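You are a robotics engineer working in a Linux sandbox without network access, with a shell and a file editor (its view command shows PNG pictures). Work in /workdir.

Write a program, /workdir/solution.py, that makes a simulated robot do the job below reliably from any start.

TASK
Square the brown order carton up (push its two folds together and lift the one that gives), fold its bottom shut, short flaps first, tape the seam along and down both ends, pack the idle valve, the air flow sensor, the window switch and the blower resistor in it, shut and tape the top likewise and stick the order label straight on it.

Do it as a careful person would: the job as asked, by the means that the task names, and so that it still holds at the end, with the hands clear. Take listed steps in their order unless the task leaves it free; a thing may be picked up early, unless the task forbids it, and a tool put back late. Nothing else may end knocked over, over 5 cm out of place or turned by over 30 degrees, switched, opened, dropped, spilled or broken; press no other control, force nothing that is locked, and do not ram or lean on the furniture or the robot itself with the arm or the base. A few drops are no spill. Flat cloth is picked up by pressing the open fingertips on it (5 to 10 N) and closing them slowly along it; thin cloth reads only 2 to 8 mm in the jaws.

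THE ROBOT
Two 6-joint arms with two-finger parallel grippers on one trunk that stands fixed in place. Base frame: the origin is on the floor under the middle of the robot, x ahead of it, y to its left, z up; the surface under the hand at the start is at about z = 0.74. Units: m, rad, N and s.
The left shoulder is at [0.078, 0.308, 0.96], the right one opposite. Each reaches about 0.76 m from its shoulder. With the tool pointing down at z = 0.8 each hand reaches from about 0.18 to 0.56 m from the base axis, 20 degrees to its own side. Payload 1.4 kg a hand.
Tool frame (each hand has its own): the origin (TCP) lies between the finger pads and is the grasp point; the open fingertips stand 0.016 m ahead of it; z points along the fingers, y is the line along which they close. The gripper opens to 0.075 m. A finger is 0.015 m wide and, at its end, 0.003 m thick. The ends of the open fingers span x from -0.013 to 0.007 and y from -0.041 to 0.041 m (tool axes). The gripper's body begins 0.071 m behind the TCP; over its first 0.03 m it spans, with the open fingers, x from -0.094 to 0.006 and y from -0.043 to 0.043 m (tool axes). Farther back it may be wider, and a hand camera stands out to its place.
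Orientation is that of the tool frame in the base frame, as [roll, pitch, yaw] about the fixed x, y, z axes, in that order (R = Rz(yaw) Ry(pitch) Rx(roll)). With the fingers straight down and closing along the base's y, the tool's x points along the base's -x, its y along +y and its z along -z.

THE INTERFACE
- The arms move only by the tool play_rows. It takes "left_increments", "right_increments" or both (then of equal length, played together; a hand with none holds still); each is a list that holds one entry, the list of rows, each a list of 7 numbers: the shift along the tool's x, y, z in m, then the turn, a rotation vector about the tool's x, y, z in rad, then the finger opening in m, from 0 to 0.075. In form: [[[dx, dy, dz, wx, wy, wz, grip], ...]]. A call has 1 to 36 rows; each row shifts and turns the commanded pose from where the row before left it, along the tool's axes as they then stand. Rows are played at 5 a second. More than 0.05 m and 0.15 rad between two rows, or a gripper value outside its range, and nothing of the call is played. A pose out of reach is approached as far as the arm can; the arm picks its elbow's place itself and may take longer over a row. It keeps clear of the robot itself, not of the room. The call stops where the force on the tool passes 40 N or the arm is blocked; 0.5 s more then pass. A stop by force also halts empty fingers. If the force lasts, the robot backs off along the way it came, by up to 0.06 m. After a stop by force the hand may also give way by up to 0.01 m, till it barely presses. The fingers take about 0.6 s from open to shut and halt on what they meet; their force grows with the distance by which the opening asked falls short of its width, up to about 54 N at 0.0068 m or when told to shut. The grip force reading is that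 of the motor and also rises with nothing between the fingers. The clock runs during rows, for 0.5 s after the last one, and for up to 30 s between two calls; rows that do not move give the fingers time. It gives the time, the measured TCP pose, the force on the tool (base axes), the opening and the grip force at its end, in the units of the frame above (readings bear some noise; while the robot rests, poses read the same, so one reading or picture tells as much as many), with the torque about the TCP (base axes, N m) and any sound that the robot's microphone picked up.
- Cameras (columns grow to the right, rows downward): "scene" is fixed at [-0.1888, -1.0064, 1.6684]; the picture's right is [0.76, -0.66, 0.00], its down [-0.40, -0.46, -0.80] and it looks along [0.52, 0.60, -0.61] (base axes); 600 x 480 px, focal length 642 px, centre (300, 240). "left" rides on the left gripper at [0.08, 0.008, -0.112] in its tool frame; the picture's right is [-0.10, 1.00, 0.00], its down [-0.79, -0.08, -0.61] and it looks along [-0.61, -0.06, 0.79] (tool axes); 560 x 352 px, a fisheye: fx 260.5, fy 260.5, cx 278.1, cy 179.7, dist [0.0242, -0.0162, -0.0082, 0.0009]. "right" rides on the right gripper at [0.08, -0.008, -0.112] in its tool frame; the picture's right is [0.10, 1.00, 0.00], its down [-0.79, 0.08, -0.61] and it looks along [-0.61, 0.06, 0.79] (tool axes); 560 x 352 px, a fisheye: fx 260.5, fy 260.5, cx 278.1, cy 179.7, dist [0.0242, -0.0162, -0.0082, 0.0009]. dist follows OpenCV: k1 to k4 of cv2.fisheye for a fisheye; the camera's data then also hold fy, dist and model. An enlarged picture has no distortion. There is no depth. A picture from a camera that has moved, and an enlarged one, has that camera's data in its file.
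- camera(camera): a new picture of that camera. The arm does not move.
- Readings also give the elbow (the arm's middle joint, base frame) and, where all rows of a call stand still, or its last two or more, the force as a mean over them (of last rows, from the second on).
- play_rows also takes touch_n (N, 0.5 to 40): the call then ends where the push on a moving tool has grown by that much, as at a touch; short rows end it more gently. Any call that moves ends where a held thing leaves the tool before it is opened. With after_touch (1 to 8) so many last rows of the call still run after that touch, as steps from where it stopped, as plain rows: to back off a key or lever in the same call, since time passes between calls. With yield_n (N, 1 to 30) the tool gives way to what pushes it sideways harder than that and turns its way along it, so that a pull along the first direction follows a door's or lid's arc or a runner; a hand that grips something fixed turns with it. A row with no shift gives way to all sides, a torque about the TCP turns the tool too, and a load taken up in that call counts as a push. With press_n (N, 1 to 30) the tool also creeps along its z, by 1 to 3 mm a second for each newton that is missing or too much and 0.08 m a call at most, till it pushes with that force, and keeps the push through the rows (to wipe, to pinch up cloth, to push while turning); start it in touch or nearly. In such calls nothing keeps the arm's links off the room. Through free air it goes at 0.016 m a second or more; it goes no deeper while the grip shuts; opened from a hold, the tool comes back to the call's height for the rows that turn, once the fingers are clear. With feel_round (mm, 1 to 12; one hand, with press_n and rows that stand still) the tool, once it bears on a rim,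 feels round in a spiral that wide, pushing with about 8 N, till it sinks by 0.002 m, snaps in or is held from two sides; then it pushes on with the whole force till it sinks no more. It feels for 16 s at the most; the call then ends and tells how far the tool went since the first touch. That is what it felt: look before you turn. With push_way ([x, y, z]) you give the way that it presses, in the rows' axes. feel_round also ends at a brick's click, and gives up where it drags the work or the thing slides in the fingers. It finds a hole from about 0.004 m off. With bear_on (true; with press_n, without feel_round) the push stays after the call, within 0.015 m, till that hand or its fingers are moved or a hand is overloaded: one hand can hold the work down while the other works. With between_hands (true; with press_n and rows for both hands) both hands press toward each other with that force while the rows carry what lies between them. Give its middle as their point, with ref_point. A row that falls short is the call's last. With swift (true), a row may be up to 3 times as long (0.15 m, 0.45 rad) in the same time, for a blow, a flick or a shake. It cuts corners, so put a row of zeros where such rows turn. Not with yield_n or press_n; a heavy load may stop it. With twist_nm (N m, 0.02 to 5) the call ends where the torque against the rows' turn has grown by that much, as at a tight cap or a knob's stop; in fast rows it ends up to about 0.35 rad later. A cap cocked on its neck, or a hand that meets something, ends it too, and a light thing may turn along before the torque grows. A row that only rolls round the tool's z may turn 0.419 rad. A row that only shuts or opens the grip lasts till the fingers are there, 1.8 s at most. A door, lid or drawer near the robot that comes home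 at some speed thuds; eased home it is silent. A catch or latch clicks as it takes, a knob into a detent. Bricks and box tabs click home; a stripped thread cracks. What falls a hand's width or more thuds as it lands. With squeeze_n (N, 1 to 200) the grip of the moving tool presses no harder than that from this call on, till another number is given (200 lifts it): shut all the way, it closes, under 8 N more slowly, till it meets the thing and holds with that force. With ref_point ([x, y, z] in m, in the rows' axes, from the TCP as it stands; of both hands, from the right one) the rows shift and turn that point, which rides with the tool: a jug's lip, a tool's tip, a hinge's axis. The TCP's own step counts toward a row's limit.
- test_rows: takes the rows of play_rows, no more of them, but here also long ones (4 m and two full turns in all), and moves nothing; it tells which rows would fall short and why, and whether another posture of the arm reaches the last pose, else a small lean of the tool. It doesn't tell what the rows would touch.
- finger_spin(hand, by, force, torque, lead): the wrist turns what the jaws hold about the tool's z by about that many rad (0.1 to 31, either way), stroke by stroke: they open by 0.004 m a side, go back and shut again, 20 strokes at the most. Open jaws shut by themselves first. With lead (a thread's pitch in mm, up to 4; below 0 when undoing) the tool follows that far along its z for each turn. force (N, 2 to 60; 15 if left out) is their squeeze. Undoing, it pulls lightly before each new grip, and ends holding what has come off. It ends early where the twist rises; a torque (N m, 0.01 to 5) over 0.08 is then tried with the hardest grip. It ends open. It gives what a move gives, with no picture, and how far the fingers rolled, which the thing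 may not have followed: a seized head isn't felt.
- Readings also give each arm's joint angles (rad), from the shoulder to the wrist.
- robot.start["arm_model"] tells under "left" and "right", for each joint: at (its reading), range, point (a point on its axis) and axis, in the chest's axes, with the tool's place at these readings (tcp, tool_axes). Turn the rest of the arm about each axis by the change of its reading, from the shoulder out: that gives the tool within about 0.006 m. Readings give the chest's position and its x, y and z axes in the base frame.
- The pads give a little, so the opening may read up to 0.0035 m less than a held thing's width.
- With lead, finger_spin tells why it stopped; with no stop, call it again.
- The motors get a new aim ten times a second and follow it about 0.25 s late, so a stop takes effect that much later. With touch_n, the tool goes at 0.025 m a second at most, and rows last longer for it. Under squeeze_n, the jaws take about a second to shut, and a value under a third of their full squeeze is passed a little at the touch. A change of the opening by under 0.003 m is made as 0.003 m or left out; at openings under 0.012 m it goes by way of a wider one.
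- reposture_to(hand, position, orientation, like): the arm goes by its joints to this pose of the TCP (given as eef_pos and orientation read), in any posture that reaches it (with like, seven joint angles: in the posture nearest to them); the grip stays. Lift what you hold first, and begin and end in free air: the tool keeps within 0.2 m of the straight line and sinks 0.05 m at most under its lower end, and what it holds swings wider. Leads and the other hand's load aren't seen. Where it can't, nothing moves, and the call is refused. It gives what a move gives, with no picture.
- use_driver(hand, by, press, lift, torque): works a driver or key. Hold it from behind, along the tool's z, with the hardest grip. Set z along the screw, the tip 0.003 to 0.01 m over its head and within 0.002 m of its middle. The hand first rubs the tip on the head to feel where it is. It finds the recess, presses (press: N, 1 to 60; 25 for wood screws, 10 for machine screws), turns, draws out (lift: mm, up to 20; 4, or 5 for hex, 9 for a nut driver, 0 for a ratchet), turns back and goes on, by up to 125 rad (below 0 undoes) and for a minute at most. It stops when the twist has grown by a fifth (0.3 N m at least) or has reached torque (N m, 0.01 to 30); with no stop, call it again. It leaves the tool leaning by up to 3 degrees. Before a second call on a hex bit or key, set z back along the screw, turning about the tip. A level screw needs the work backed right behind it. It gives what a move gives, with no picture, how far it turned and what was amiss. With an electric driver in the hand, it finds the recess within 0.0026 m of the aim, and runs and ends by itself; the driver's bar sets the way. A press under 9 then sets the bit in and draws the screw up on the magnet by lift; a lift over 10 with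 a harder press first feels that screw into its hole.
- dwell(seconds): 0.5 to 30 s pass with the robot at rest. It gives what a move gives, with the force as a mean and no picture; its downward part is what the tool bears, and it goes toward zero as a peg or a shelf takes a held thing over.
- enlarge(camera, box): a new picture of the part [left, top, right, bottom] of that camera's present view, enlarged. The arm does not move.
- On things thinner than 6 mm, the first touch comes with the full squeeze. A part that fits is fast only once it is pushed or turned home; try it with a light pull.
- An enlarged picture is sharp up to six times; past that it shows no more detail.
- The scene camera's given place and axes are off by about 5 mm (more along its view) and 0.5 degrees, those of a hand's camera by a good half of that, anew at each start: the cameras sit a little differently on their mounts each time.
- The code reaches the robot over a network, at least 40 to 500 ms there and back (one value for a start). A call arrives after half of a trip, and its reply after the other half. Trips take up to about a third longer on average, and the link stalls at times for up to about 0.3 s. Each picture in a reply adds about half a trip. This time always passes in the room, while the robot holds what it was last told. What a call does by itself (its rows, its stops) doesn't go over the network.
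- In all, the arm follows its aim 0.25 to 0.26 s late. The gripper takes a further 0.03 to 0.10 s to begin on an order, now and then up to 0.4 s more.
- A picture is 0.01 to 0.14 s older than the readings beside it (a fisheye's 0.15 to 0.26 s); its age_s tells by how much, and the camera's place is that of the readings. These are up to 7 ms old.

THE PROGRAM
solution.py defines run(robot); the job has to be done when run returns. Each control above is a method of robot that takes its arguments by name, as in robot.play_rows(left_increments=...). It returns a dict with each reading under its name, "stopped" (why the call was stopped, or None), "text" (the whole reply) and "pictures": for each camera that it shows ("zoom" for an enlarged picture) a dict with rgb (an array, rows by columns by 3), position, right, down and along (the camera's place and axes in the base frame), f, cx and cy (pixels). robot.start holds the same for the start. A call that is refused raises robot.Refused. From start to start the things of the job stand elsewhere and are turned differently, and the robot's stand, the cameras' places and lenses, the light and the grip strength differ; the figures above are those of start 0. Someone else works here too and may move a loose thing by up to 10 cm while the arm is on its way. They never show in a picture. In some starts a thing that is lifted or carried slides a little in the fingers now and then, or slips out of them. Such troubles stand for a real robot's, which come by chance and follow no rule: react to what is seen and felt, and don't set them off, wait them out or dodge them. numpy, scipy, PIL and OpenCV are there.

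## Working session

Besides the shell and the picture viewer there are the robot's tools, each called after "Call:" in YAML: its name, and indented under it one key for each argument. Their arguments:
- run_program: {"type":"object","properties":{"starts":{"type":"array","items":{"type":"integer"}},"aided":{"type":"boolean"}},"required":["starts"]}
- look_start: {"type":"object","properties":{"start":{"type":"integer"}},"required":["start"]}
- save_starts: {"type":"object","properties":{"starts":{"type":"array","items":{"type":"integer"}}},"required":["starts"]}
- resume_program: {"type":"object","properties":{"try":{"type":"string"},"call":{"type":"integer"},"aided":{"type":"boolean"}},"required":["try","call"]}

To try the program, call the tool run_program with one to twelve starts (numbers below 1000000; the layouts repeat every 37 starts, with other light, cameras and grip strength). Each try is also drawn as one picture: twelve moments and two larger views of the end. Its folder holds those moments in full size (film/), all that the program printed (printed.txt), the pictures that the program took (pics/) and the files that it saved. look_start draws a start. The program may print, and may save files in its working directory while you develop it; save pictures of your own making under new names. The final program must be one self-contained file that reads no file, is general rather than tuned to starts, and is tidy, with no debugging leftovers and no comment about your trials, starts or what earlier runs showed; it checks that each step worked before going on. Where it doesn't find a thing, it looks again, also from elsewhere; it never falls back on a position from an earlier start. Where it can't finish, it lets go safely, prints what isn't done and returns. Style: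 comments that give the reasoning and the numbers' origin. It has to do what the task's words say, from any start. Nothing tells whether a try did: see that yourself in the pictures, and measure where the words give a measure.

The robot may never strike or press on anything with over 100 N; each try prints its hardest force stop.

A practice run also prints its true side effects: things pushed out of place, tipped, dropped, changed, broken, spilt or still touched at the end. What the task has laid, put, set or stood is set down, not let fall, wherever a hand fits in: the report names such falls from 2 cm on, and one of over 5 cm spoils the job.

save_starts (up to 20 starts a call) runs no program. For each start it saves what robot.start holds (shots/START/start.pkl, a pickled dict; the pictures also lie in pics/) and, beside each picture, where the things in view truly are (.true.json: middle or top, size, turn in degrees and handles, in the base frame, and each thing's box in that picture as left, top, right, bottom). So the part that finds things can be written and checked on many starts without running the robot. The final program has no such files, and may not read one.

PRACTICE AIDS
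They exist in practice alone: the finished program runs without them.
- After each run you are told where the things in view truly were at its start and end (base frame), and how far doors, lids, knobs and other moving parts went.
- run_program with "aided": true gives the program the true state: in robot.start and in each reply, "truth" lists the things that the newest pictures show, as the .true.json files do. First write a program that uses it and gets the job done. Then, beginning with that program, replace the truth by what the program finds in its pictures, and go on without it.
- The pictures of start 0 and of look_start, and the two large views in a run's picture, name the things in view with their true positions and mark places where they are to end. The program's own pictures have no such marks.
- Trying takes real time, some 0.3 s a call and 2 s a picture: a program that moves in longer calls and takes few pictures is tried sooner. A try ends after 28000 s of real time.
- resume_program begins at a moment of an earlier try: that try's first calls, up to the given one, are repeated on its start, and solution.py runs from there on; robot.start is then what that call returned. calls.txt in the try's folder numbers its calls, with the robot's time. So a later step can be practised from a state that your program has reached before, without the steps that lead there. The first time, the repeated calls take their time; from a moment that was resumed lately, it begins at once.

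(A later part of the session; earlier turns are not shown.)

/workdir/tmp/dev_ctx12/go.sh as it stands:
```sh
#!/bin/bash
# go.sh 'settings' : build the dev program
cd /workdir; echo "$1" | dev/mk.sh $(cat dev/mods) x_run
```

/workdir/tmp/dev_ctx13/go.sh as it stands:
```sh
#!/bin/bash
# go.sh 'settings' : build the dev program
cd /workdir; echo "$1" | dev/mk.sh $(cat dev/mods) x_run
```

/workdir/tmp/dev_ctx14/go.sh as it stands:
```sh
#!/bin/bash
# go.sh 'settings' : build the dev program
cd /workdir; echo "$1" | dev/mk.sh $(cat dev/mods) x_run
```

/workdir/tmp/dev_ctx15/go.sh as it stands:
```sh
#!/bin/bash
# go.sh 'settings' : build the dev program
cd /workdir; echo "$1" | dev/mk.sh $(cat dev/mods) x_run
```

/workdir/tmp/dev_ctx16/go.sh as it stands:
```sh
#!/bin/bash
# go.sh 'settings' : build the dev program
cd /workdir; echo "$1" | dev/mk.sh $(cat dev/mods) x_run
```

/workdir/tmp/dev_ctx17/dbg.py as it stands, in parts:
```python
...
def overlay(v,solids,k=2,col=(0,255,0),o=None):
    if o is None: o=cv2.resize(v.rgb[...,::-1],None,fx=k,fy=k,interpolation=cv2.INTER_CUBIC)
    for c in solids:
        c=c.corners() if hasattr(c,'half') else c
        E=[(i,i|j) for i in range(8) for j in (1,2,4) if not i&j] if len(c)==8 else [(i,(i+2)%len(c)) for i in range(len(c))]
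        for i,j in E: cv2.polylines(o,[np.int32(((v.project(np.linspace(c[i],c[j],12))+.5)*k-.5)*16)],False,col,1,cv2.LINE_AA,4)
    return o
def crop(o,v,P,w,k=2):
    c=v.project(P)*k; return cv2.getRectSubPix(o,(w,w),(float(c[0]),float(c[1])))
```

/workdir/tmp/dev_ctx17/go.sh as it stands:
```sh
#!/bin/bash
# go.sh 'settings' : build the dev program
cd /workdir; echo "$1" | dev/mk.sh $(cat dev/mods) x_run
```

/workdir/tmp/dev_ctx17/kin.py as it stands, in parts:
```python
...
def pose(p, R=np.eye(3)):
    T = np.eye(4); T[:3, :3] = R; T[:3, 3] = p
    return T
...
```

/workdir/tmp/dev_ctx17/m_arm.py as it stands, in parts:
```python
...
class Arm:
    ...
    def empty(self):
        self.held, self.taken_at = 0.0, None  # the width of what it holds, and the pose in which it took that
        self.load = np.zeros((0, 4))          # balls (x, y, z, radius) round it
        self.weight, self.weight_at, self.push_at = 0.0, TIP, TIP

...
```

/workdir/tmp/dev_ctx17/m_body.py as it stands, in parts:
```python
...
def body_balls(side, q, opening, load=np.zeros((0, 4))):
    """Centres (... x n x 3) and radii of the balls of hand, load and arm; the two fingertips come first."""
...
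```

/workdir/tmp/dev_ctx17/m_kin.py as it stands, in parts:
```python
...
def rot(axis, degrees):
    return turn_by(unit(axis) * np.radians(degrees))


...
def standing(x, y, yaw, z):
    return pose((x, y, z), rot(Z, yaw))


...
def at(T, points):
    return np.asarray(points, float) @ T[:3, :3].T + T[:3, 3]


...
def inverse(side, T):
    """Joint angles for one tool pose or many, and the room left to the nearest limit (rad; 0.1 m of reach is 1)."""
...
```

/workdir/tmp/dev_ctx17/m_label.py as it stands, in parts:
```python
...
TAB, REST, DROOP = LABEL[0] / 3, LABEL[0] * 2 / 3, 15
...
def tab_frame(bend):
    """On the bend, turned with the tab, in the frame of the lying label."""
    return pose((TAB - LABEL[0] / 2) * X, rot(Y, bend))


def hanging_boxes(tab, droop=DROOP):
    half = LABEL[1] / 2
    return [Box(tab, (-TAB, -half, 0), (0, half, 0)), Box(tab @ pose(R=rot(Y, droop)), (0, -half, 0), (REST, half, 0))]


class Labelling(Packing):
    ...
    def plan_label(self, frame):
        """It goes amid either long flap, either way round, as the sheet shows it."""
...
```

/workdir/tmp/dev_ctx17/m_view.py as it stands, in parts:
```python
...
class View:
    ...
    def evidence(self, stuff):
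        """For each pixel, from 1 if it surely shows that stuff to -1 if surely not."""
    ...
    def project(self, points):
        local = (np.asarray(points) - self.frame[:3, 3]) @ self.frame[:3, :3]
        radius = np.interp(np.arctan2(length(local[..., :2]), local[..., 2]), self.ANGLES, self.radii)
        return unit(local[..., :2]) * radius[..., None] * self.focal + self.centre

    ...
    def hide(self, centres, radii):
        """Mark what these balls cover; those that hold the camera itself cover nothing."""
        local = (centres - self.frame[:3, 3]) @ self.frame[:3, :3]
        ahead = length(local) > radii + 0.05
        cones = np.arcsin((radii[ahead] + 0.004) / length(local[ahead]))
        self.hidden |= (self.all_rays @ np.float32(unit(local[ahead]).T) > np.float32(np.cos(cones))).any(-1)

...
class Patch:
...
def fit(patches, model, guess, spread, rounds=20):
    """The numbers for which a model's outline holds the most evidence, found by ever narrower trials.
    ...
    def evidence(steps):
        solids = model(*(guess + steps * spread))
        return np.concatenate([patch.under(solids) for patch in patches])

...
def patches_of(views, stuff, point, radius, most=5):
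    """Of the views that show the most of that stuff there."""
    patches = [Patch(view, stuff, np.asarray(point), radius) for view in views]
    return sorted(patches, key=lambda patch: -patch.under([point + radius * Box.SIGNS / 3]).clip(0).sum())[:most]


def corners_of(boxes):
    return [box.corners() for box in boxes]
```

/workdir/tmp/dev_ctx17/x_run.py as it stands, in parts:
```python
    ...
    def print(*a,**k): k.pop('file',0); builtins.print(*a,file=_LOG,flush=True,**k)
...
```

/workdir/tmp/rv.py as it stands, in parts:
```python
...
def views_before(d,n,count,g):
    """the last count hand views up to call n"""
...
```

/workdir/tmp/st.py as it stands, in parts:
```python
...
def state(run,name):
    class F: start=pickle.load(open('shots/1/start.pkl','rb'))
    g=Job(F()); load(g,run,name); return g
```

```bash
cd /workdir; ls runs/103_start123/seen07*; python3 -c "
import cv2,glob,numpy as np
f=sorted(glob.glob('runs/103_start123/seen07[012]*'))
im=[cv2.imread(x) for x in f]; print([i.shape for i in im],f)
cv2.imwrite('tmp/v.png',np.hstack([cv2.resize(i,(560,352)) for i in im[-3:]]))"; sed -n '/== 2/,/== 3/p' runs/103_start117/log.txt | sed -n 23,30p | cut -c1-200; grep -h " r 85 err" runs/{094,103}_*/log.txt | cut -c1-80 | paste - - ; grep -h " l 80 err" runs/{094,103}_*/log.txt | cut -c1-120
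```

```text
runs/103_start123/seen0717.jpg
runs/103_start123/seen0720.jpg
runs/103_start123/seen0723.jpg
runs/103_start123/seen0731.jpg
[(704, 1120, 3), (704, 1120, 3), (704, 1120, 3)] ['runs/103_start123/seen0717.jpg', 'runs/103_start123/seen0720.jpg', 'runs/103_start123/seen0723.jpg']
   l 60 err [ -3.   6. -10.] [0. 4. 1.]   r 60 err [-3. 11. -2.] [ 2. -7.  2.]
   l 80 err [ -3.   6. -10.] [1. 5. 2.]   r 80 err [-4. 10. -1.] [ 3. -7.  2.]
   r 85 err [ -5. -14. -16.] [ 1. -1.  1.]
   r 136 err [ -7.  -3. -10.] [-0. -2.  2.]
  seen [123] t=285 match 0.738 [ 0.369 -0.25   0.827] yaw -98.4 shear 89.5 moved [-31.   3.] | true lw=19 [-24.  38.  59.] 2.8
  seen [127] t=291 match 0.614 [ 0.392 -0.249  0.827] yaw -99.5 shear -41.4 moved [-8.  5.] | true lw=19 [ 1. 36. 73.] 5.9
  seen [131] t=298 match 0.641 [ 0.393 -0.246  0.827] yaw -100.0 shear -50.5 moved [-7.  7.] | true lw=19 [ 8. 48. 72.] 8.8
  seen [135] t=304 match 0.710 [ 0.39  -0.258  0.827] yaw -97.8 shear -91.3 moved [-10.  -5.] | true lw=19 [ 5. 36. 72.] 11.0
   r 85 err [-7. -6. -7.] [ 3. -5.  8.]	   r 85 err [ -4. -10.  -9.] [ 3. -2.  8.]
   r 85 err [ -4. -14.  -9.] [ 2. -4.  8.]	   r 85 err [ -7.  -9. -10.] [ 4. -4.  7.]
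   r 85 err [ -8.  -9. -10.] [ 4. -3.  8.]	   r 85 err [-7. -2. -9.] [ 1. -4.  7.]
   r 85 err [-5. -7. -7.] [ 1. -4.  7.]	   r 85 err [ -4. -10.  -6.] [ 4. -4. 10.]
   r 85 err [-6. -9. -8.] [ 3. -4.  8.]	   r 85 err [ -7. -11. -12.] [ 2. -5.  7.]
   r 85 err [-10.  -9. -10.] [ 2. -4.  8.]	   r 85 err [-11.  -5. -10.] [ 2. -5.  7.]
   r 85 err [-18.  -7. -20.] [-1. -0.  1.]	   r 85 err [-5. -7. -1.] [-0. -6. 11.]
   r 85 err [ -5. -14. -16.] [ 1. -1.  1.]	   r 85 err [-7. -3. -7.] [-1. -5.  8.]
   r 85 err [-3. -5. -5.] [ 3. -5.  8.]	   r 85 err [ -5.  -7. -10.] [-5. -0.  7.]
   r 85 err [-2. -8. -8.] [ 3. -5.  8.]	   r 85 err [ -5. -10. -10.] [ 1. -4.  6.]
   r 85 err [ -0. -10.  -7.] [ 6. -2.  6.]	
   l 80 err [-4. -0.  3.] [-7. 11. 12.]   r 80 err [-8. 14. -1.] [ 5. -3.  2.]
   l 80 err [-6. -2.  3.] [-4.  9. 12.]   r 80 err [-9. 11. -3.] [ 7. -2.  2.]
   l 80 err [-4. -1.  1.] [-4.  9.  7.]   r 80 err [-3. 13. -2.] [ 4. -6.  2.]
   l 80 err [-5. -1.  9.] [-11.  14.  15.]   r 80 err [-14.  22.  -3.] [ 6. -5.  2.]
   l 80 err [-2. -3.  1.] [-3.  5.  5.]   r 80 err [-12.  14.  -3.] [ 6. -4.  2.]
   l 80 err [-5. -7.  6.] [3. 2. 2.]   r 80 err [-2. 14. -2.] [ 3. -6. -0.]
   l 80 err [-2.  1.  1.] [-0.  6.  6.]   r 80 err [-4.  8. -2.] [ 3. -5.  1.]
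   l 80 err [-4. -1. -0.] [-1.  6.  3.]   r 80 err [-1. 16.  0.] [ 8. -6.  4.]
   l 80 err [ 0. -0.  1.] [-2.  6.  5.]   r 80 err [-12.  19.  -2.] [ 5. -5.  2.]
   l 80 err [-4.  3.  0.] [-3.  8.  9.]   r 80 err [-13.  18.  -6.] [ 3. -6.  2.]
   l 80 err [-7. -0. -2.] [-3.  7.  4.]   r 80 err [-8. 13. -4.] [ 4. -6.  2.]
   l 80 err [2. 3. 1.] [-2.  6.  4.]   r 80 err [-11.  21.  -4.] [ 3. -5.  1.]
   l 80 err [12.  4.  2.] [-1.  8.  3.]   r 80 err [-4. 18. -4.] [ 0. -6.  2.]
   l 80 err [-6.  2.  1.] [1. 4. 5.]   r 80 err [-3. 14.  5.] [ 3. -6.  4.]
   l 80 err [ -3.   6. -10.] [1. 5. 2.]   r 80 err [-4. 10. -1.] [ 3. -7.  2.]
   l 80 err [-5. -3.  5.] [-4.  8.  7.]   r 80 err [-6. 22. -0.] [ 2. -6.  4.]
   l 80 err [ 2. -1.  6.] [-0.  6.  5.]   r 80 err [-3. 16.  0.] [ 5. -6.  2.]
   l 80 err [-4.  1. -1.] [-6.  8.  6.]   r 80 err [ 1.  7. -1.] [-2. -2. -2.]
   l 80 err [-3.  0.  2.] [-1.  6.  5.]   r 80 err [-10.  19.  -2.] [ 4. -6.  3.]
   l 80 err [-5.  2. -4.] [-2.  5.  2.]   r 80 err [-3. 11. -2.] [ 3. -4. -0.]
   l 80 err [-4.  1.  0.] [-1.  5.  8.]   r 80 err [-3.  9. -2.] [ 8. -3.  2.]
```

View /workdir/tmp/v.png

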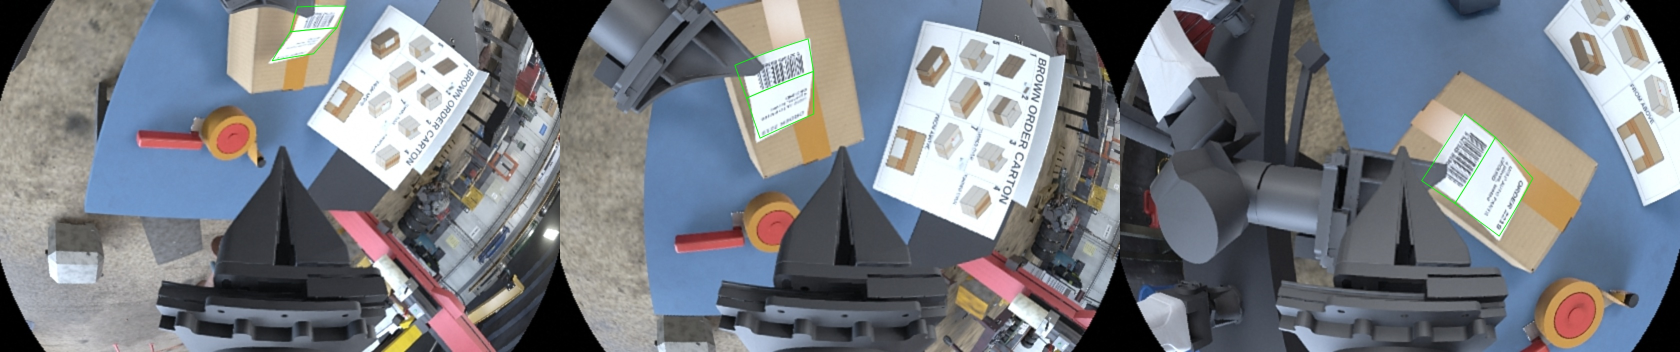

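```bash
cd /workdir; cat dev/m_view.py; cat tmp/rv.py
```

```text
# ------------------------------------------------------------------ pictures
# Things are told apart by their warmth, the logarithm of red over blue, which shade hardly
# changes. Counted from the blue table's, it is 0.35 for grey, 0.73 for card and over 1.1 for the gun.

class View:
    """One picture. Its frame has x to the right, y down and z along the view."""

    ANGLES = np.linspace(0, 1.3, 400)

    def __init__(self, name, picture):
        self.name, self.rgb = name, np.ascontiguousarray(picture["rgb"])
        self.frame = pose(picture["position"], frame_zx(picture["along"], picture["right"]))
        self.focal = np.array([picture["f"], picture["fy"]])
        self.centre = np.array([picture["cx"], picture["cy"]])
        self.radii = self.ANGLES * np.polyval([*picture["dist"][::-1], 1], self.ANGLES ** 2)
        self.all_rays = np.float32(self.rays(np.indices(self.rgb.shape[:2])[::-1].transpose(1, 2, 0)))
        self.hidden = self.all_rays[..., 2] < 0.5         # the fisheye's picture ends 60 degrees off its axis
        self.read_colours()

    def read_colours(self):
        logs = np.log(cv2.GaussianBlur(np.float32(self.rgb), (0, 0), 0.6) + 10)
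        warmth, light = logs[..., 0] - logs[..., 2], logs.mean(-1)
        blue = (warmth < -0.27) & ~self.hidden
        # The cameras balance their colours as they go; where no table is in sight its usual values serve.
        table = (np.median(warmth[blue]), np.median(light[blue])) if blue.sum() > 3000 else (-0.4, 4.85)
        self.warmth, self.light = warmth - table[0], light - table[1]
        self.off_table = np.zeros_like(blue)
        self.green = logs[..., 1] - (logs[..., 0] + logs[..., 2]) / 2

    def evidence(self, stuff):
        """For each pixel, from 1 if it surely shows that stuff to -1 if surely not."""
        if stuff == "card":                               # where it is brightly lit its red is cut off
            sure = np.minimum((self.warmth - np.interp(self.light, (0.15, 0.4), (0.53, 0.46))) / 0.1, np.maximum(1.2 - self.warmth, 0) / 0.1)
        elif stuff == "gun":
            sure = np.minimum((self.warmth - 0.53) / 0.1, np.where(self.off_table, (self.warmth - 0.93) / 0.15, 1).clip(0))
        elif stuff == "tape":
            sure = (self.warmth - 0.88) / 0.1
        elif stuff == "red":
            sure = np.minimum((self.warmth - 0.8) / 0.1, (-self.green - 0.12) / 0.08)
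        elif stuff == "paper":
            sure = np.minimum((self.light - 0.2) / 0.1, (0.2 - np.abs(self.warmth - 0.36)) / 0.06)
            sure = cv2.morphologyEx(sure, cv2.MORPH_CLOSE, np.ones((7, 7)))       # over the print
        else:                                             # anything but the table
            black = np.minimum((-self.light - 0.75) / 0.2, (self.warmth - 0.09) / 0.06)
            sure = np.maximum.reduce([(self.warmth - 0.17) / 0.08, (self.green - 0.12) / 0.05, black])
        if stuff == "part":                               # none of the four is brown, but for the yellow numbers on them
            sure = np.minimum(sure, cv2.morphologyEx((0.58 - self.warmth) / 0.08, cv2.MORPH_CLOSE, np.ones((21, 21))))
        if stuff in ("card", "gun"):
            # Blur takes about a pixel off these outlines.
            sure = cv2.dilate(sure, cv2.getStructuringElement(cv2.MORPH_CROSS, (3, 3)))
        return np.float32(np.clip(sure, -1, np.where(self.off_table & (stuff != "red"), 0.25, 1))) * ~self.hidden

    def mark_table(self, outline, height):
        """The floor is as brown as the card, so what is not seen against the table proves little."""
        corners = (np.c_[outline, np.full(len(outline), height)] - self.frame[:3, 3]) @ self.frame[:3, :3]
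        self.off_table = (self.all_rays @ np.float32(cross(corners, np.roll(corners, -1, 0)).T) > 0).any(-1)

    def project(self, points):
        local = (np.asarray(points) - self.frame[:3, 3]) @ self.frame[:3, :3]
        radius = np.interp(np.arctan2(length(local[..., :2]), local[..., 2]), self.ANGLES, self.radii)
        return unit(local[..., :2]) * radius[..., None] * self.focal + self.centre

    def rays(self, pixels):
        """In the camera's own axes."""
        flat = (np.asarray(pixels) - self.centre) / self.focal
        angle = np.interp(length(flat), self.radii, self.ANGLES)[..., None]
        return np.concatenate([unit(flat) * np.sin(angle), np.cos(angle)], -1)

    def sample(self, image, points, beyond=0):
        """An image of this picture's size, read where a sheet of points appears."""
        return cv2.remap(np.float32(image), np.float32(self.project(points)), None, cv2.INTER_LINEAR, borderValue=beyond)

    def hide(self, centres, radii):
        """Mark what these balls cover; those that hold the camera itself cover nothing."""
        local = (centres - self.frame[:3, 3]) @ self.frame[:3, :3]
        ahead = length(local) > radii + 0.05
        cones = np.arcsin((radii[ahead] + 0.004) / length(local[ahead]))
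        self.hidden |= (self.all_rays @ np.float32(unit(local[ahead]).T) > np.float32(np.cos(cones))).any(-1)

    def hide_boxes(self, boxes, margin=0.006, nearer=np.inf):
        for box in boxes:
            self.hidden |= box.entry(self.frame[:3, 3], self.all_rays @ self.frame[:3, :3].T, margin) < nearer


class Patch:
    """A view's evidence round a point, as a camera without distortion would show it."""

    def __init__(self, view, stuff, point, radius):
        way = point - view.frame[:3, 3]
        self.frame = pose(view.frame[:3, 3], frame_zx(way, view.frame[:3, 0]))
        self.half = int(np.clip(radius / 0.0012, 70, 180))
        self.focal = self.half / np.tan(np.arcsin(min(radius / length(way), 0.82)))
        rows, columns = (np.indices((2 * self.half, 2 * self.half)) - self.half) / self.focal
        rays = np.dstack([columns, rows, np.ones_like(rows)])
        # Each pixel counts as much as it covers of the real picture, but no more than from 0.4 m away.
        self.evidence = view.sample(view.evidence(stuff), at(self.frame, rays))
        self.evidence *= (view.focal[0] / self.focal * min(length(way) / 0.4, 1)) ** 2 / length(rays) ** 3

    def under(self, solids):
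        """The evidence within the outline of some convex solids, each given by its corners."""
        mask = np.zeros(self.evidence.shape, np.uint8)
        for corners in solids:
            local = (corners - self.frame[:3, 3]) @ self.frame[:3, :3]
            pixels = local[:, :2] / np.maximum(local[:, 2:], 0.01) * self.focal + self.half
            cv2.fillConvexPoly(mask, cv2.convexHull(np.int32(16 * pixels)), 1, shift=4)
        return self.evidence[mask.view(bool)]


def agreement(evidence):
    return evidence.sum() / (np.abs(evidence).sum() + 30)


def fit(patches, model, guess, spread, rounds=20):
    """The numbers for which a model's outline holds the most evidence, found by ever narrower trials.
    Also gives the mean evidence within that outline: near 1 if the thing is really there."""
    random, count = np.random.default_rng(0), 12 + 4 * len(guess)
    middle, shape = np.zeros(len(guess)), np.eye(len(guess))

    def evidence(steps):
        solids = model(*(guess + steps * spread))
        return np.concatenate([patch.under(solids) for patch in patches])

    for _ in range(rounds):
        trials = random.multivariate_normal(middle, shape, count)
        best = trials[np.argsort([10 * steps @ steps - evidence(steps).sum() for steps in trials])[:count // 4]]
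        shape = 0.55 * shape + 0.45 * (best - middle).T @ (best - middle) / len(best)
        middle = best.mean(0)
    return guess + middle * spread, agreement(evidence(middle))


def patches_of(views, stuff, point, radius, most=5):
    """Of the views that show the most of that stuff there."""
    patches = [Patch(view, stuff, np.asarray(point), radius) for view in views]
    return sorted(patches, key=lambda patch: -patch.under([point + radius * Box.SIGNS / 3]).clip(0).sum())[:most]


def corners_of(boxes):
    return [box.corners() for box in boxes]
exec(open('tmp/st.py').read())
import re,glob
def views_before(d,n,count,g):
    """the last count hand views up to call n"""
    calls=[l for l in open(d+'/calls.txt').read().split('\n') if l.strip()]; k=0; files=[]
    pics=sorted([f for f in glob.glob(d+'/pics/*.png') if '/000_' not in f],key=lambda f:int(f.split('/')[-1].split('_')[0]))
    cams=[l for l in calls if re.search(r'camera|enlarge',l)]
    num=lambda l:int(re.search(r'\d+',l)[0])
    sel=[f for f,l in zip(pics,cams) if num(l)<=n][-count:]; views=[]
    for f in sel:
        p=loadpic(f); side=f.split('_')[-1][:-4]; v=View(side,p); a=g.arm[side]
        nominal=g.eye[side][0]@inv(a.mount); q=inverse(side,v.frame@inv(nominal))[0]; a.sliding=np.zeros(6); q=q+a.unread(q)
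        v.joints,v.frame=q,forward(side,q)@g.eye[side][0]; v.hide(*body_balls(side,q,0)); v.mark_table(g.outline,g.table); views.append(v)
    return views
```

```bash
cd /workdir; dev/go.sh ''; cat > tmp/l1.py <<'E'
exec(open('tmp/rv.py').read())
import builtins; P=builtins.print
rows=[]
for d in sorted(glob.glob('runs/103_*')+glob.glob('runs/094_*')):
    L=open(d+'/log.txt').read()
    if 'hanging' not in L: continue
    n0=int(re.search(r'== 11 .*\[(\d+)\]',L)[1]); m=re.search(r'== 12 .*\[(\d+)\]',L); n1=int(m[1]) if m else n0+27
    g=state(d[5:],'s11'); g=g[0] if isinstance(g,tuple) else g
    for f in sorted(glob.glob(d+'/seen*.jpg')):
        n=int(f[-8:-4])
        if n0<n<=n1 and cv2.imread(f).shape[0]==704:
            v=views_before(d,n,1,g)[0]
            e=v.evidence('paper'); ov=cv2.imread(f); mk=(ov[...,1]>200)&(ov[...,0]<90)&(ov[...,2]<90); y,x=np.nonzero(mk); c=np.clip([x.mean()/2,y.mean()/2],[90,80],[470,272]).astype(int)
            s=np.s_[c[1]-80:c[1]+80,c[0]-90:c[0]+90]
            w=np.clip((v.warmth-.2)/.6*255,0,255).astype(np.uint8)
            rows.append(np.vstack([v.rgb[s][...,::-1],np.dstack([np.uint8(127+127*e[s])]*3),cv2.applyColorMap(w[s],cv2.COLORMAP_JET)]))
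            hull_=np.zeros(e.shape,np.uint8); cv2.fillConvexPoly(hull_,cv2.convexHull(np.int32(np.c_[x,y]/2)),1); h=cv2.erode(hull_,np.ones((7,7)))>0; h&=v.light>.3
            P(d,n,np.percentile(v.warmth[h],(10,50,90)).round(2),np.percentile(v.light[h],(10,50,90)).round(2),np.median(v.rgb[h],0))
    P(re.findall('hanging.*',L))
rows+= [0*rows[0]]*(-len(rows)%8)
cv2.imwrite('tmp/v.png',np.vstack([np.hstack(rows[i:i+8]) for i in range(0,len(rows),8)]))
E
python3 tmp/l1.py
```

```text
runs/094_start101 770 [0.39 0.4  0.42] [0.39 0.61 0.63] [252. 250. 248.]
runs/094_start101 773 [0.32 0.34 0.35] [0.43 0.7  0.72] [241. 240. 239.]
['hanging [-0.0038 -0.0056  0.5115 19.5833] 0.7737268', 'hanging [-0.0055 -0.0056  0.7273 18.8399] 0.8255668']
runs/094_start104 773 [0.41 0.42 0.46] [0.33 0.51 0.6 ] [189. 187. 187.]
runs/094_start104 776 [0.4  0.41 0.42] [0.41 0.67 0.7 ] [223. 223. 226.]
runs/094_start104 779 [0.4  0.42 0.43] [0.42 0.68 0.71] [239. 240. 242.]
['hanging [-0.0029 -0.0001  8.8716 19.7046] 0.7036311', 'hanging [ 0.0007 -0.0069  1.6327 17.0081] 0.7790608', 'hanging [ 0.0018 -0.0071  0.6378 17.2231] 0.8543462']
runs/094_start107 666 [0.36 0.38 0.39] [0.46 0.76 0.78] [202. 217. 228.]
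['hanging [-0.001   0.0044  0.4343 14.5165] 0.9848686']
runs/094_start109 768 [0.38 0.4  0.41] [0.4  0.65 0.67] [207. 211. 214.]
['hanging [ 0.0057 -0.0001 -0.8359 13.5393] 0.98741573']
runs/094_start110 638 [0.39 0.39 0.4 ] [0.42 0.6  0.61] [254. 254. 254.]
['hanging [ 0.0044  0.0006  1.246  13.0535] 0.9623872']
runs/103_start112 674 [0.39 0.4  0.41] [0.41 0.65 0.67] [232. 226. 226.]
['hanging [ 0.005   0.0025  1.0915 14.8221] 0.96979815']
runs/103_start119 719 [0.35 0.4  0.4 ] [0.39 0.49 0.49] [255. 255. 255.]
['hanging [-0.     -0.0064 -0.7345 15.4142] 0.91552764']Traceback (most recent call last):
  File "/workdir/tmp/l1.py", line 18, in <module>
    P(d,n,np.percentile(v.warmth[h],(10,50,90)).round(2),np.percentile(v.light[h],(10,50,90)).round(2),np.median(v.rgb[h],0))
          ~~~~~~~~~~~~~^^^^^^^^^^^^^^^^^^^^^^^^
    return _quantile_unchecked(
        a, q, axis, out, overwrite_input, method, keepdims, weights)
    return _ureduce(a,
                    func=_quantile_ureduce_func,
    ...<5 lines>...
                    overwrite_input=overwrite_input,
                    method=method)
    r = func(a, **kwargs)
    result = _quantile(arr,
                       quantiles=q,
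    ...<2 lines>...
                       out=out,
                       weights=wgt)
    slices_having_nans = np.isnan(arr[-1, ...])
                                  ~~~^^^^^^^^^
IndexError: index -1 is out of bounds for axis 0 with size 0
```

View /workdir/tmp/v.png

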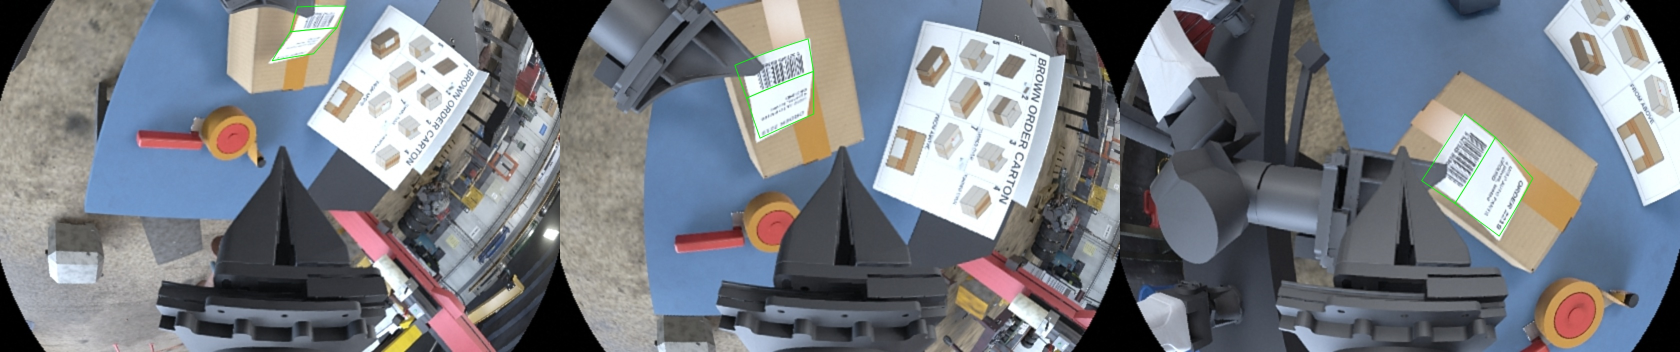

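```bash
cd /workdir; sed -i 's/^            P(d,n,/            h.any() and P(d,n,/' tmp/l1.py; python3 tmp/l1.py | tail -9
```

```text
['hanging [-0.     -0.0064 -0.7345 15.4142] 0.91552764']
runs/103_start120 645 [0.34 0.36 0.37] [0.41 0.59 0.61] [236. 235. 237.]
['hanging [-0.      0.0001  0.0458 14.9919] 0.0', 'hanging [-0.0024  0.0005  0.1106 14.7361] 0.96519494']
runs/103_start121 691 [0.39 0.42 0.43] [0.41 0.67 0.69] [235. 237. 239.]
['hanging [-0.0035 -0.0081  0.2597 14.3289] 0.9505064']
runs/103_start123 717 [0.4  0.51 0.52] [0.39 0.55 0.57] [253. 255. 255.]
runs/103_start123 720 [0.39 0.45 0.46] [0.4  0.62 0.63] [240. 252. 255.]
runs/103_start123 723 [0.35 0.38 0.41] [0.41 0.67 0.69] [234. 245. 254.]
['hanging [ 0.0005  0.0007  7.9492 19.0418] 0.58580846', 'hanging [-0.0004 -0.0017  5.466  18.0378] 0.7374744', 'hanging [-0.0007 -0.003   4.1004 17.9617] 0.78753066']
```

View /workdir/tmp/v.png

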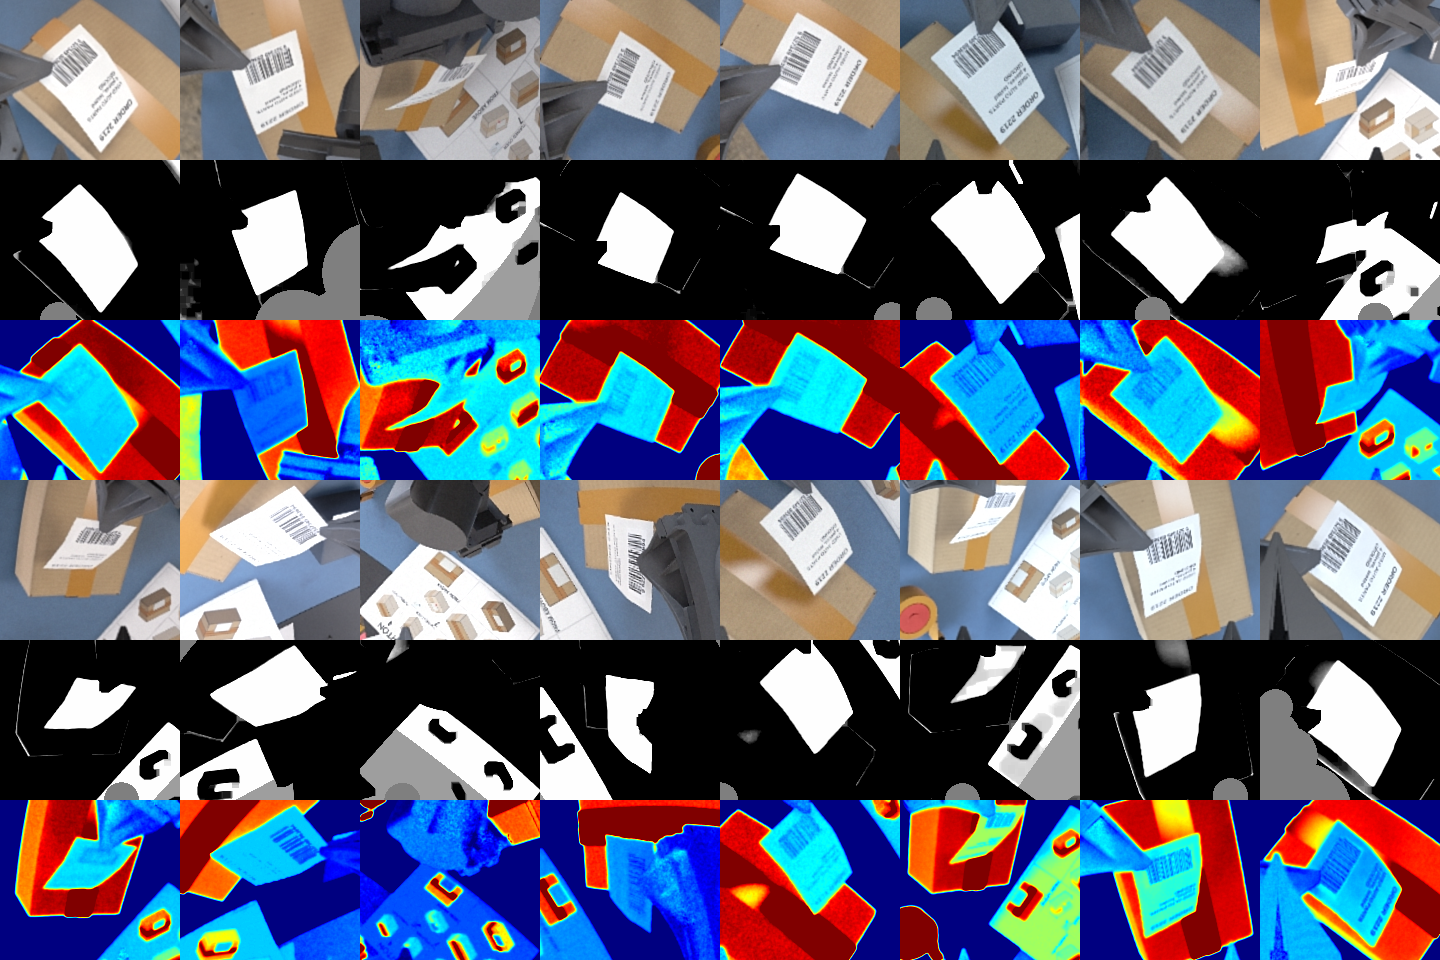

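```bash
cd /workdir; grep -n "def look" -A22 dev/m_eyes.py | head -70; cat > tmp/l2.py <<'E'
exec(open('tmp/rv.py').read())
import builtins; P=builtins.print
for d in ['runs/094_start101','runs/094_start104','runs/103_start123']:
    L=open(d+'/log.txt').read()
    n0=int(re.search(r'== 11 .*\[(\d+)\]',L)[1]); m=re.search(r'== 12 .*\[(\d+)\]',L); n1=int(m[1]) if m else n0+27
    g=state(d[5:],'laid' if m else 's11'); g=g[0] if isinstance(g,tuple) else g
    for a in g.arm.values(): a.empty()
    cost, side, grip, first, place, bend = g.plan_label(g.carton.frame); ahead=place[:3,0]; angle=np.radians(bend+DROOP)
    tab=pose(.035*Z)@pose(REST * ((1 - np.cos(angle)) * ahead + np.sin(angle) * Z)) @ place @ tab_frame(bend)
    views=[views_before(d,int(f[-8:-4]),1,g)[0] for f in sorted(glob.glob(d+'/seen*.jpg')) if n0<int(f[-8:-4])<=n1 and cv2.imread(f).shape[0]==704]
    for v in views: v.hide(*body_balls(side,inverse(side,tab@grip)[0],0))
    P(d,side,bend,re.findall('hanging.*|  label .*',L))
    for k in range(1,len(views)+1):
        pa=patches_of(views[:k],'paper',at(tab,.02*X),.1)
        f,m=fit(pa,lambda x, y, yaw, droop: corners_of(hanging_boxes(tab @ standing(x, y, yaw, 0), droop)),np.array([0, 0, 0, DROOP]), (0.004, 0.004, 6, 3))
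        f2,m2=fit(pa,lambda x, y, yaw, z,droop: corners_of(hanging_boxes(tab @ standing(x, y, yaw, z), droop)),np.array([0, 0, 0,0, DROOP]), (0.005, 0.005, 5,.005, 3),30)
        P(k,f,round(m,2),'|',f2,round(m2,2))
E
python3 tmp/l2.py
```

```text
67:    def look(self, side):
68-        arm = self.arm[side]
69-        if self.moving:                       # the arm follows late, and a picture is up to 0.26 s old
70-            self.wait(0.5)
71-        view = View(side, self.call("camera", camera=side)["pictures"][side])
72-        view.joints, view.frame = arm.joints, arm.tool @ inv(arm.reading) @ view.frame @ arm.mount
73-        for body in self.arm.values():
74-            centres, radii = body_balls(body.side, body.joints, body.gap, body.load)
75-            view.hide(centres, radii)
76-        return view
77-
78-    def survey(self):
79-        """Pictures of the whole table, which also calibrate the arms."""
80-        views = []
81-        for arm in self.arm.values():
82-            arm.grip = 0
83-        for postures in TOUR:
84-            rows = 3 + int(max(np.abs((q - self.arm[side].q) * SWEEP).max() for side, q in zip(SIDES, postures)) / 0.03)
85-            self.play({side: [*np.linspace(self.arm[side].q, q, rows), q, q] for side, q in zip(SIDES, postures)})
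86-            views += [self.look(side) for side in SIDES]
87-        for arm, errors in zip(self.arm.values(), calibrate(views)):
88-            arm.offset, arm.mount = errors[:6], pose(errors[6:9], turn_by(errors[9:]))
89-            arm.q = arm.q + arm.offset
--
117:    def look_at(self, side, *where):
118-        self.face(side, *where)
119-        return self.look(side)
runs/094_start101 left 22 ['hanging [-0.0038 -0.0056  0.5115 19.5833] 0.7737268', 'hanging [-0.0055 -0.0056  0.7273 18.8399] 0.8255668', '  label [0.0084 0.0133 0.2332] 0.9762466']
1 [-0.006  -0.0061  1.0057 21.3375] 0.75 | [-0.0065 -0.0052  2.4546 -0.0127 17.0559] 0.87
2 [-0.0078 -0.0058  2.1002 20.9512] 0.8 | [-0.0067 -0.0046  1.1374 -0.0116 16.6544] 0.89
runs/094_start104 left 22 ['hanging [-0.0029 -0.0001  8.8716 19.7046] 0.7036311', 'hanging [ 0.0007 -0.0069  1.6327 17.0081] 0.7790608', 'hanging [ 0.0018 -0.0071  0.6378 17.2231] 0.8543462', '  label [-0.002   0.0114  3.0678] 0.95673525']
1 [-0.0051 -0.0006  5.6124 19.922 ] 0.67 | [-0.0043  0.0014  4.5174 -0.0025 18.4564] 0.66
2 [ 0.0011 -0.0098  1.5008 18.0008] 0.78 | [ 0.0005 -0.0103  1.6643  0.0019 18.6276] 0.78
3 [ 0.0026 -0.0101  0.4739 17.8552] 0.83 | [ 0.0027 -0.0101  0.2002 -0.0003 17.8166] 0.84
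runs/103_start123 left 22 ['hanging [ 0.0005  0.0007  7.9492 19.0418] 0.58580846', 'hanging [-0.0004 -0.0017  5.466  18.0378] 0.7374744', 'hanging [-0.0007 -0.003   4.1004 17.9617] 0.78753066']
1 [-0.0053 -0.0011  9.7601 19.816 ] 0.61 | [-0.0028  0.003   7.499  -0.006  17.7565] 0.61
2 [-0.0067 -0.0031  6.2586 18.5998] 0.75 | [-0.005  -0.0017  4.8246 -0.0052 17.1396] 0.76
3 [-0.0071 -0.0055  4.7138 18.1185] 0.8 | [-0.0055 -0.0037  3.1536 -0.0042 17.0806] 0.81
```

```bash
cd /workdir; python3 - <<'E'
s=open('tmp/l2.py').read()
s=s[:s.index("        f,m=fit")]+'''        f,m=fit(pa,lambda x, y, yaw,z, pitch, droop: corners_of(hanging_boxes(tab @ standing(x, y, yaw, z)@pose(R=rot(Y,pitch)), droop)),np.array([0, 0, 0,0,0, DROOP]), (0.005, 0.005, 4,.005,5, 3),30)
        f2,m2=fit(pa,lambda x, y, yaw,z, pitch,roll, droop: corners_of(hanging_boxes(tab @ standing(x, y, yaw, z)@pose(R=rot(Y,pitch)@rot(X,roll)), droop)),np.array([0, 0, 0,0,0,0, DROOP]), (0.005, 0.005, 4,.005,5,5, 3),30)
        P(k,(f*[1e3,1e3,1,1e3,1,1]).round(1),round(m,2),'|',(f2*[1e3,1e3,1,1e3,1,1,1]).round(1),round(m2,2))
    IM+=[crop(overlay(v,hanging_boxes(tab @ standing(*f2[:4])@pose(R=rot(Y,f2[4])@rot(X,f2[5])), f2[6])),v,tab) for v in views]
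cv2.imwrite('tmp/v.png',np.vstack([np.hstack(IM[:4]),np.hstack(IM[4:8])]))
'''
s=s.replace("for d in [","IM=[]\ndef crop(o,v,tab):\n    c=np.clip(2*v.project(at(tab,.02*X)),[170,170],[950,534]).astype(int); return o[c[1]-170:c[1]+170,c[0]-170:c[0]+170]\nfor d in [")
open('tmp/l3.py','w').write(s)
E
python3 tmp/l3.py
```

```text
runs/094_start101 left 22 ['hanging [-0.0038 -0.0056  0.5115 19.5833] 0.7737268', 'hanging [-0.0055 -0.0056  0.7273 18.8399] 0.8255668', '  label [0.0084 0.0133 0.2332] 0.9762466']
1 [ -6.   -5.7   3.3 -11.6   1.5  17.3] 0.87 | [ -6.3  -5.2   1.7  -7.5   3.  -10.7  16.3] 0.96
2 [ -6.7  -4.6   1.1 -11.5   1.7  15.3] 0.89 | [ -6.9  -3.2   1.1 -10.3   0.4  -9.1  16.5] 0.96
runs/094_start104 left 22 ['hanging [-0.0029 -0.0001  8.8716 19.7046] 0.7036311', 'hanging [ 0.0007 -0.0069  1.6327 17.0081] 0.7790608', 'hanging [ 0.0018 -0.0071  0.6378 17.2231] 0.8543462', '  label [-0.002   0.0114  3.0678] 0.95673525']
1 [-5.1  1.9  3.5 -1.   2.7 16.5] 0.66 | [-10.3   6.5   2.4   6.1   5.1  10.9  16.6] 0.56
2 [  0.2 -10.1   1.2   1.5   1.3  17.5] 0.79 | [ 4.  -8.6  1.8 -4.5  2.3 -8.3 15.5] 0.93
3 [  2.3 -10.2   0.6  -0.3   0.4  17.4] 0.83 | [ 5.5 -8.9  1.6 -4.9  1.1 -8.  16.4] 0.93
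runs/103_start123 left 22 ['hanging [ 0.0005  0.0007  7.9492 19.0418] 0.58580846', 'hanging [-0.0004 -0.0017  5.466  18.0378] 0.7374744', 'hanging [-0.0007 -0.003   4.1004 17.9617] 0.78753066']
1 [-3.   3.3  7.3 -6.2  1.8 16.6] 0.63 | [-5.2  2.4  2.4 -3.2  1.7 -9.7 15.9] 0.96
2 [-5.5 -1.9  4.6 -4.7  0.9 16.3] 0.76 | [ -8.1  -1.8   1.9   0.8   1.6 -10.7  16.1] 0.97
3 [-5.8 -3.8  3.  -4.3  1.5 15.5] 0.82 | [ -8.   -3.2   2.    2.1   1.7 -11.   16.3] 0.97
```

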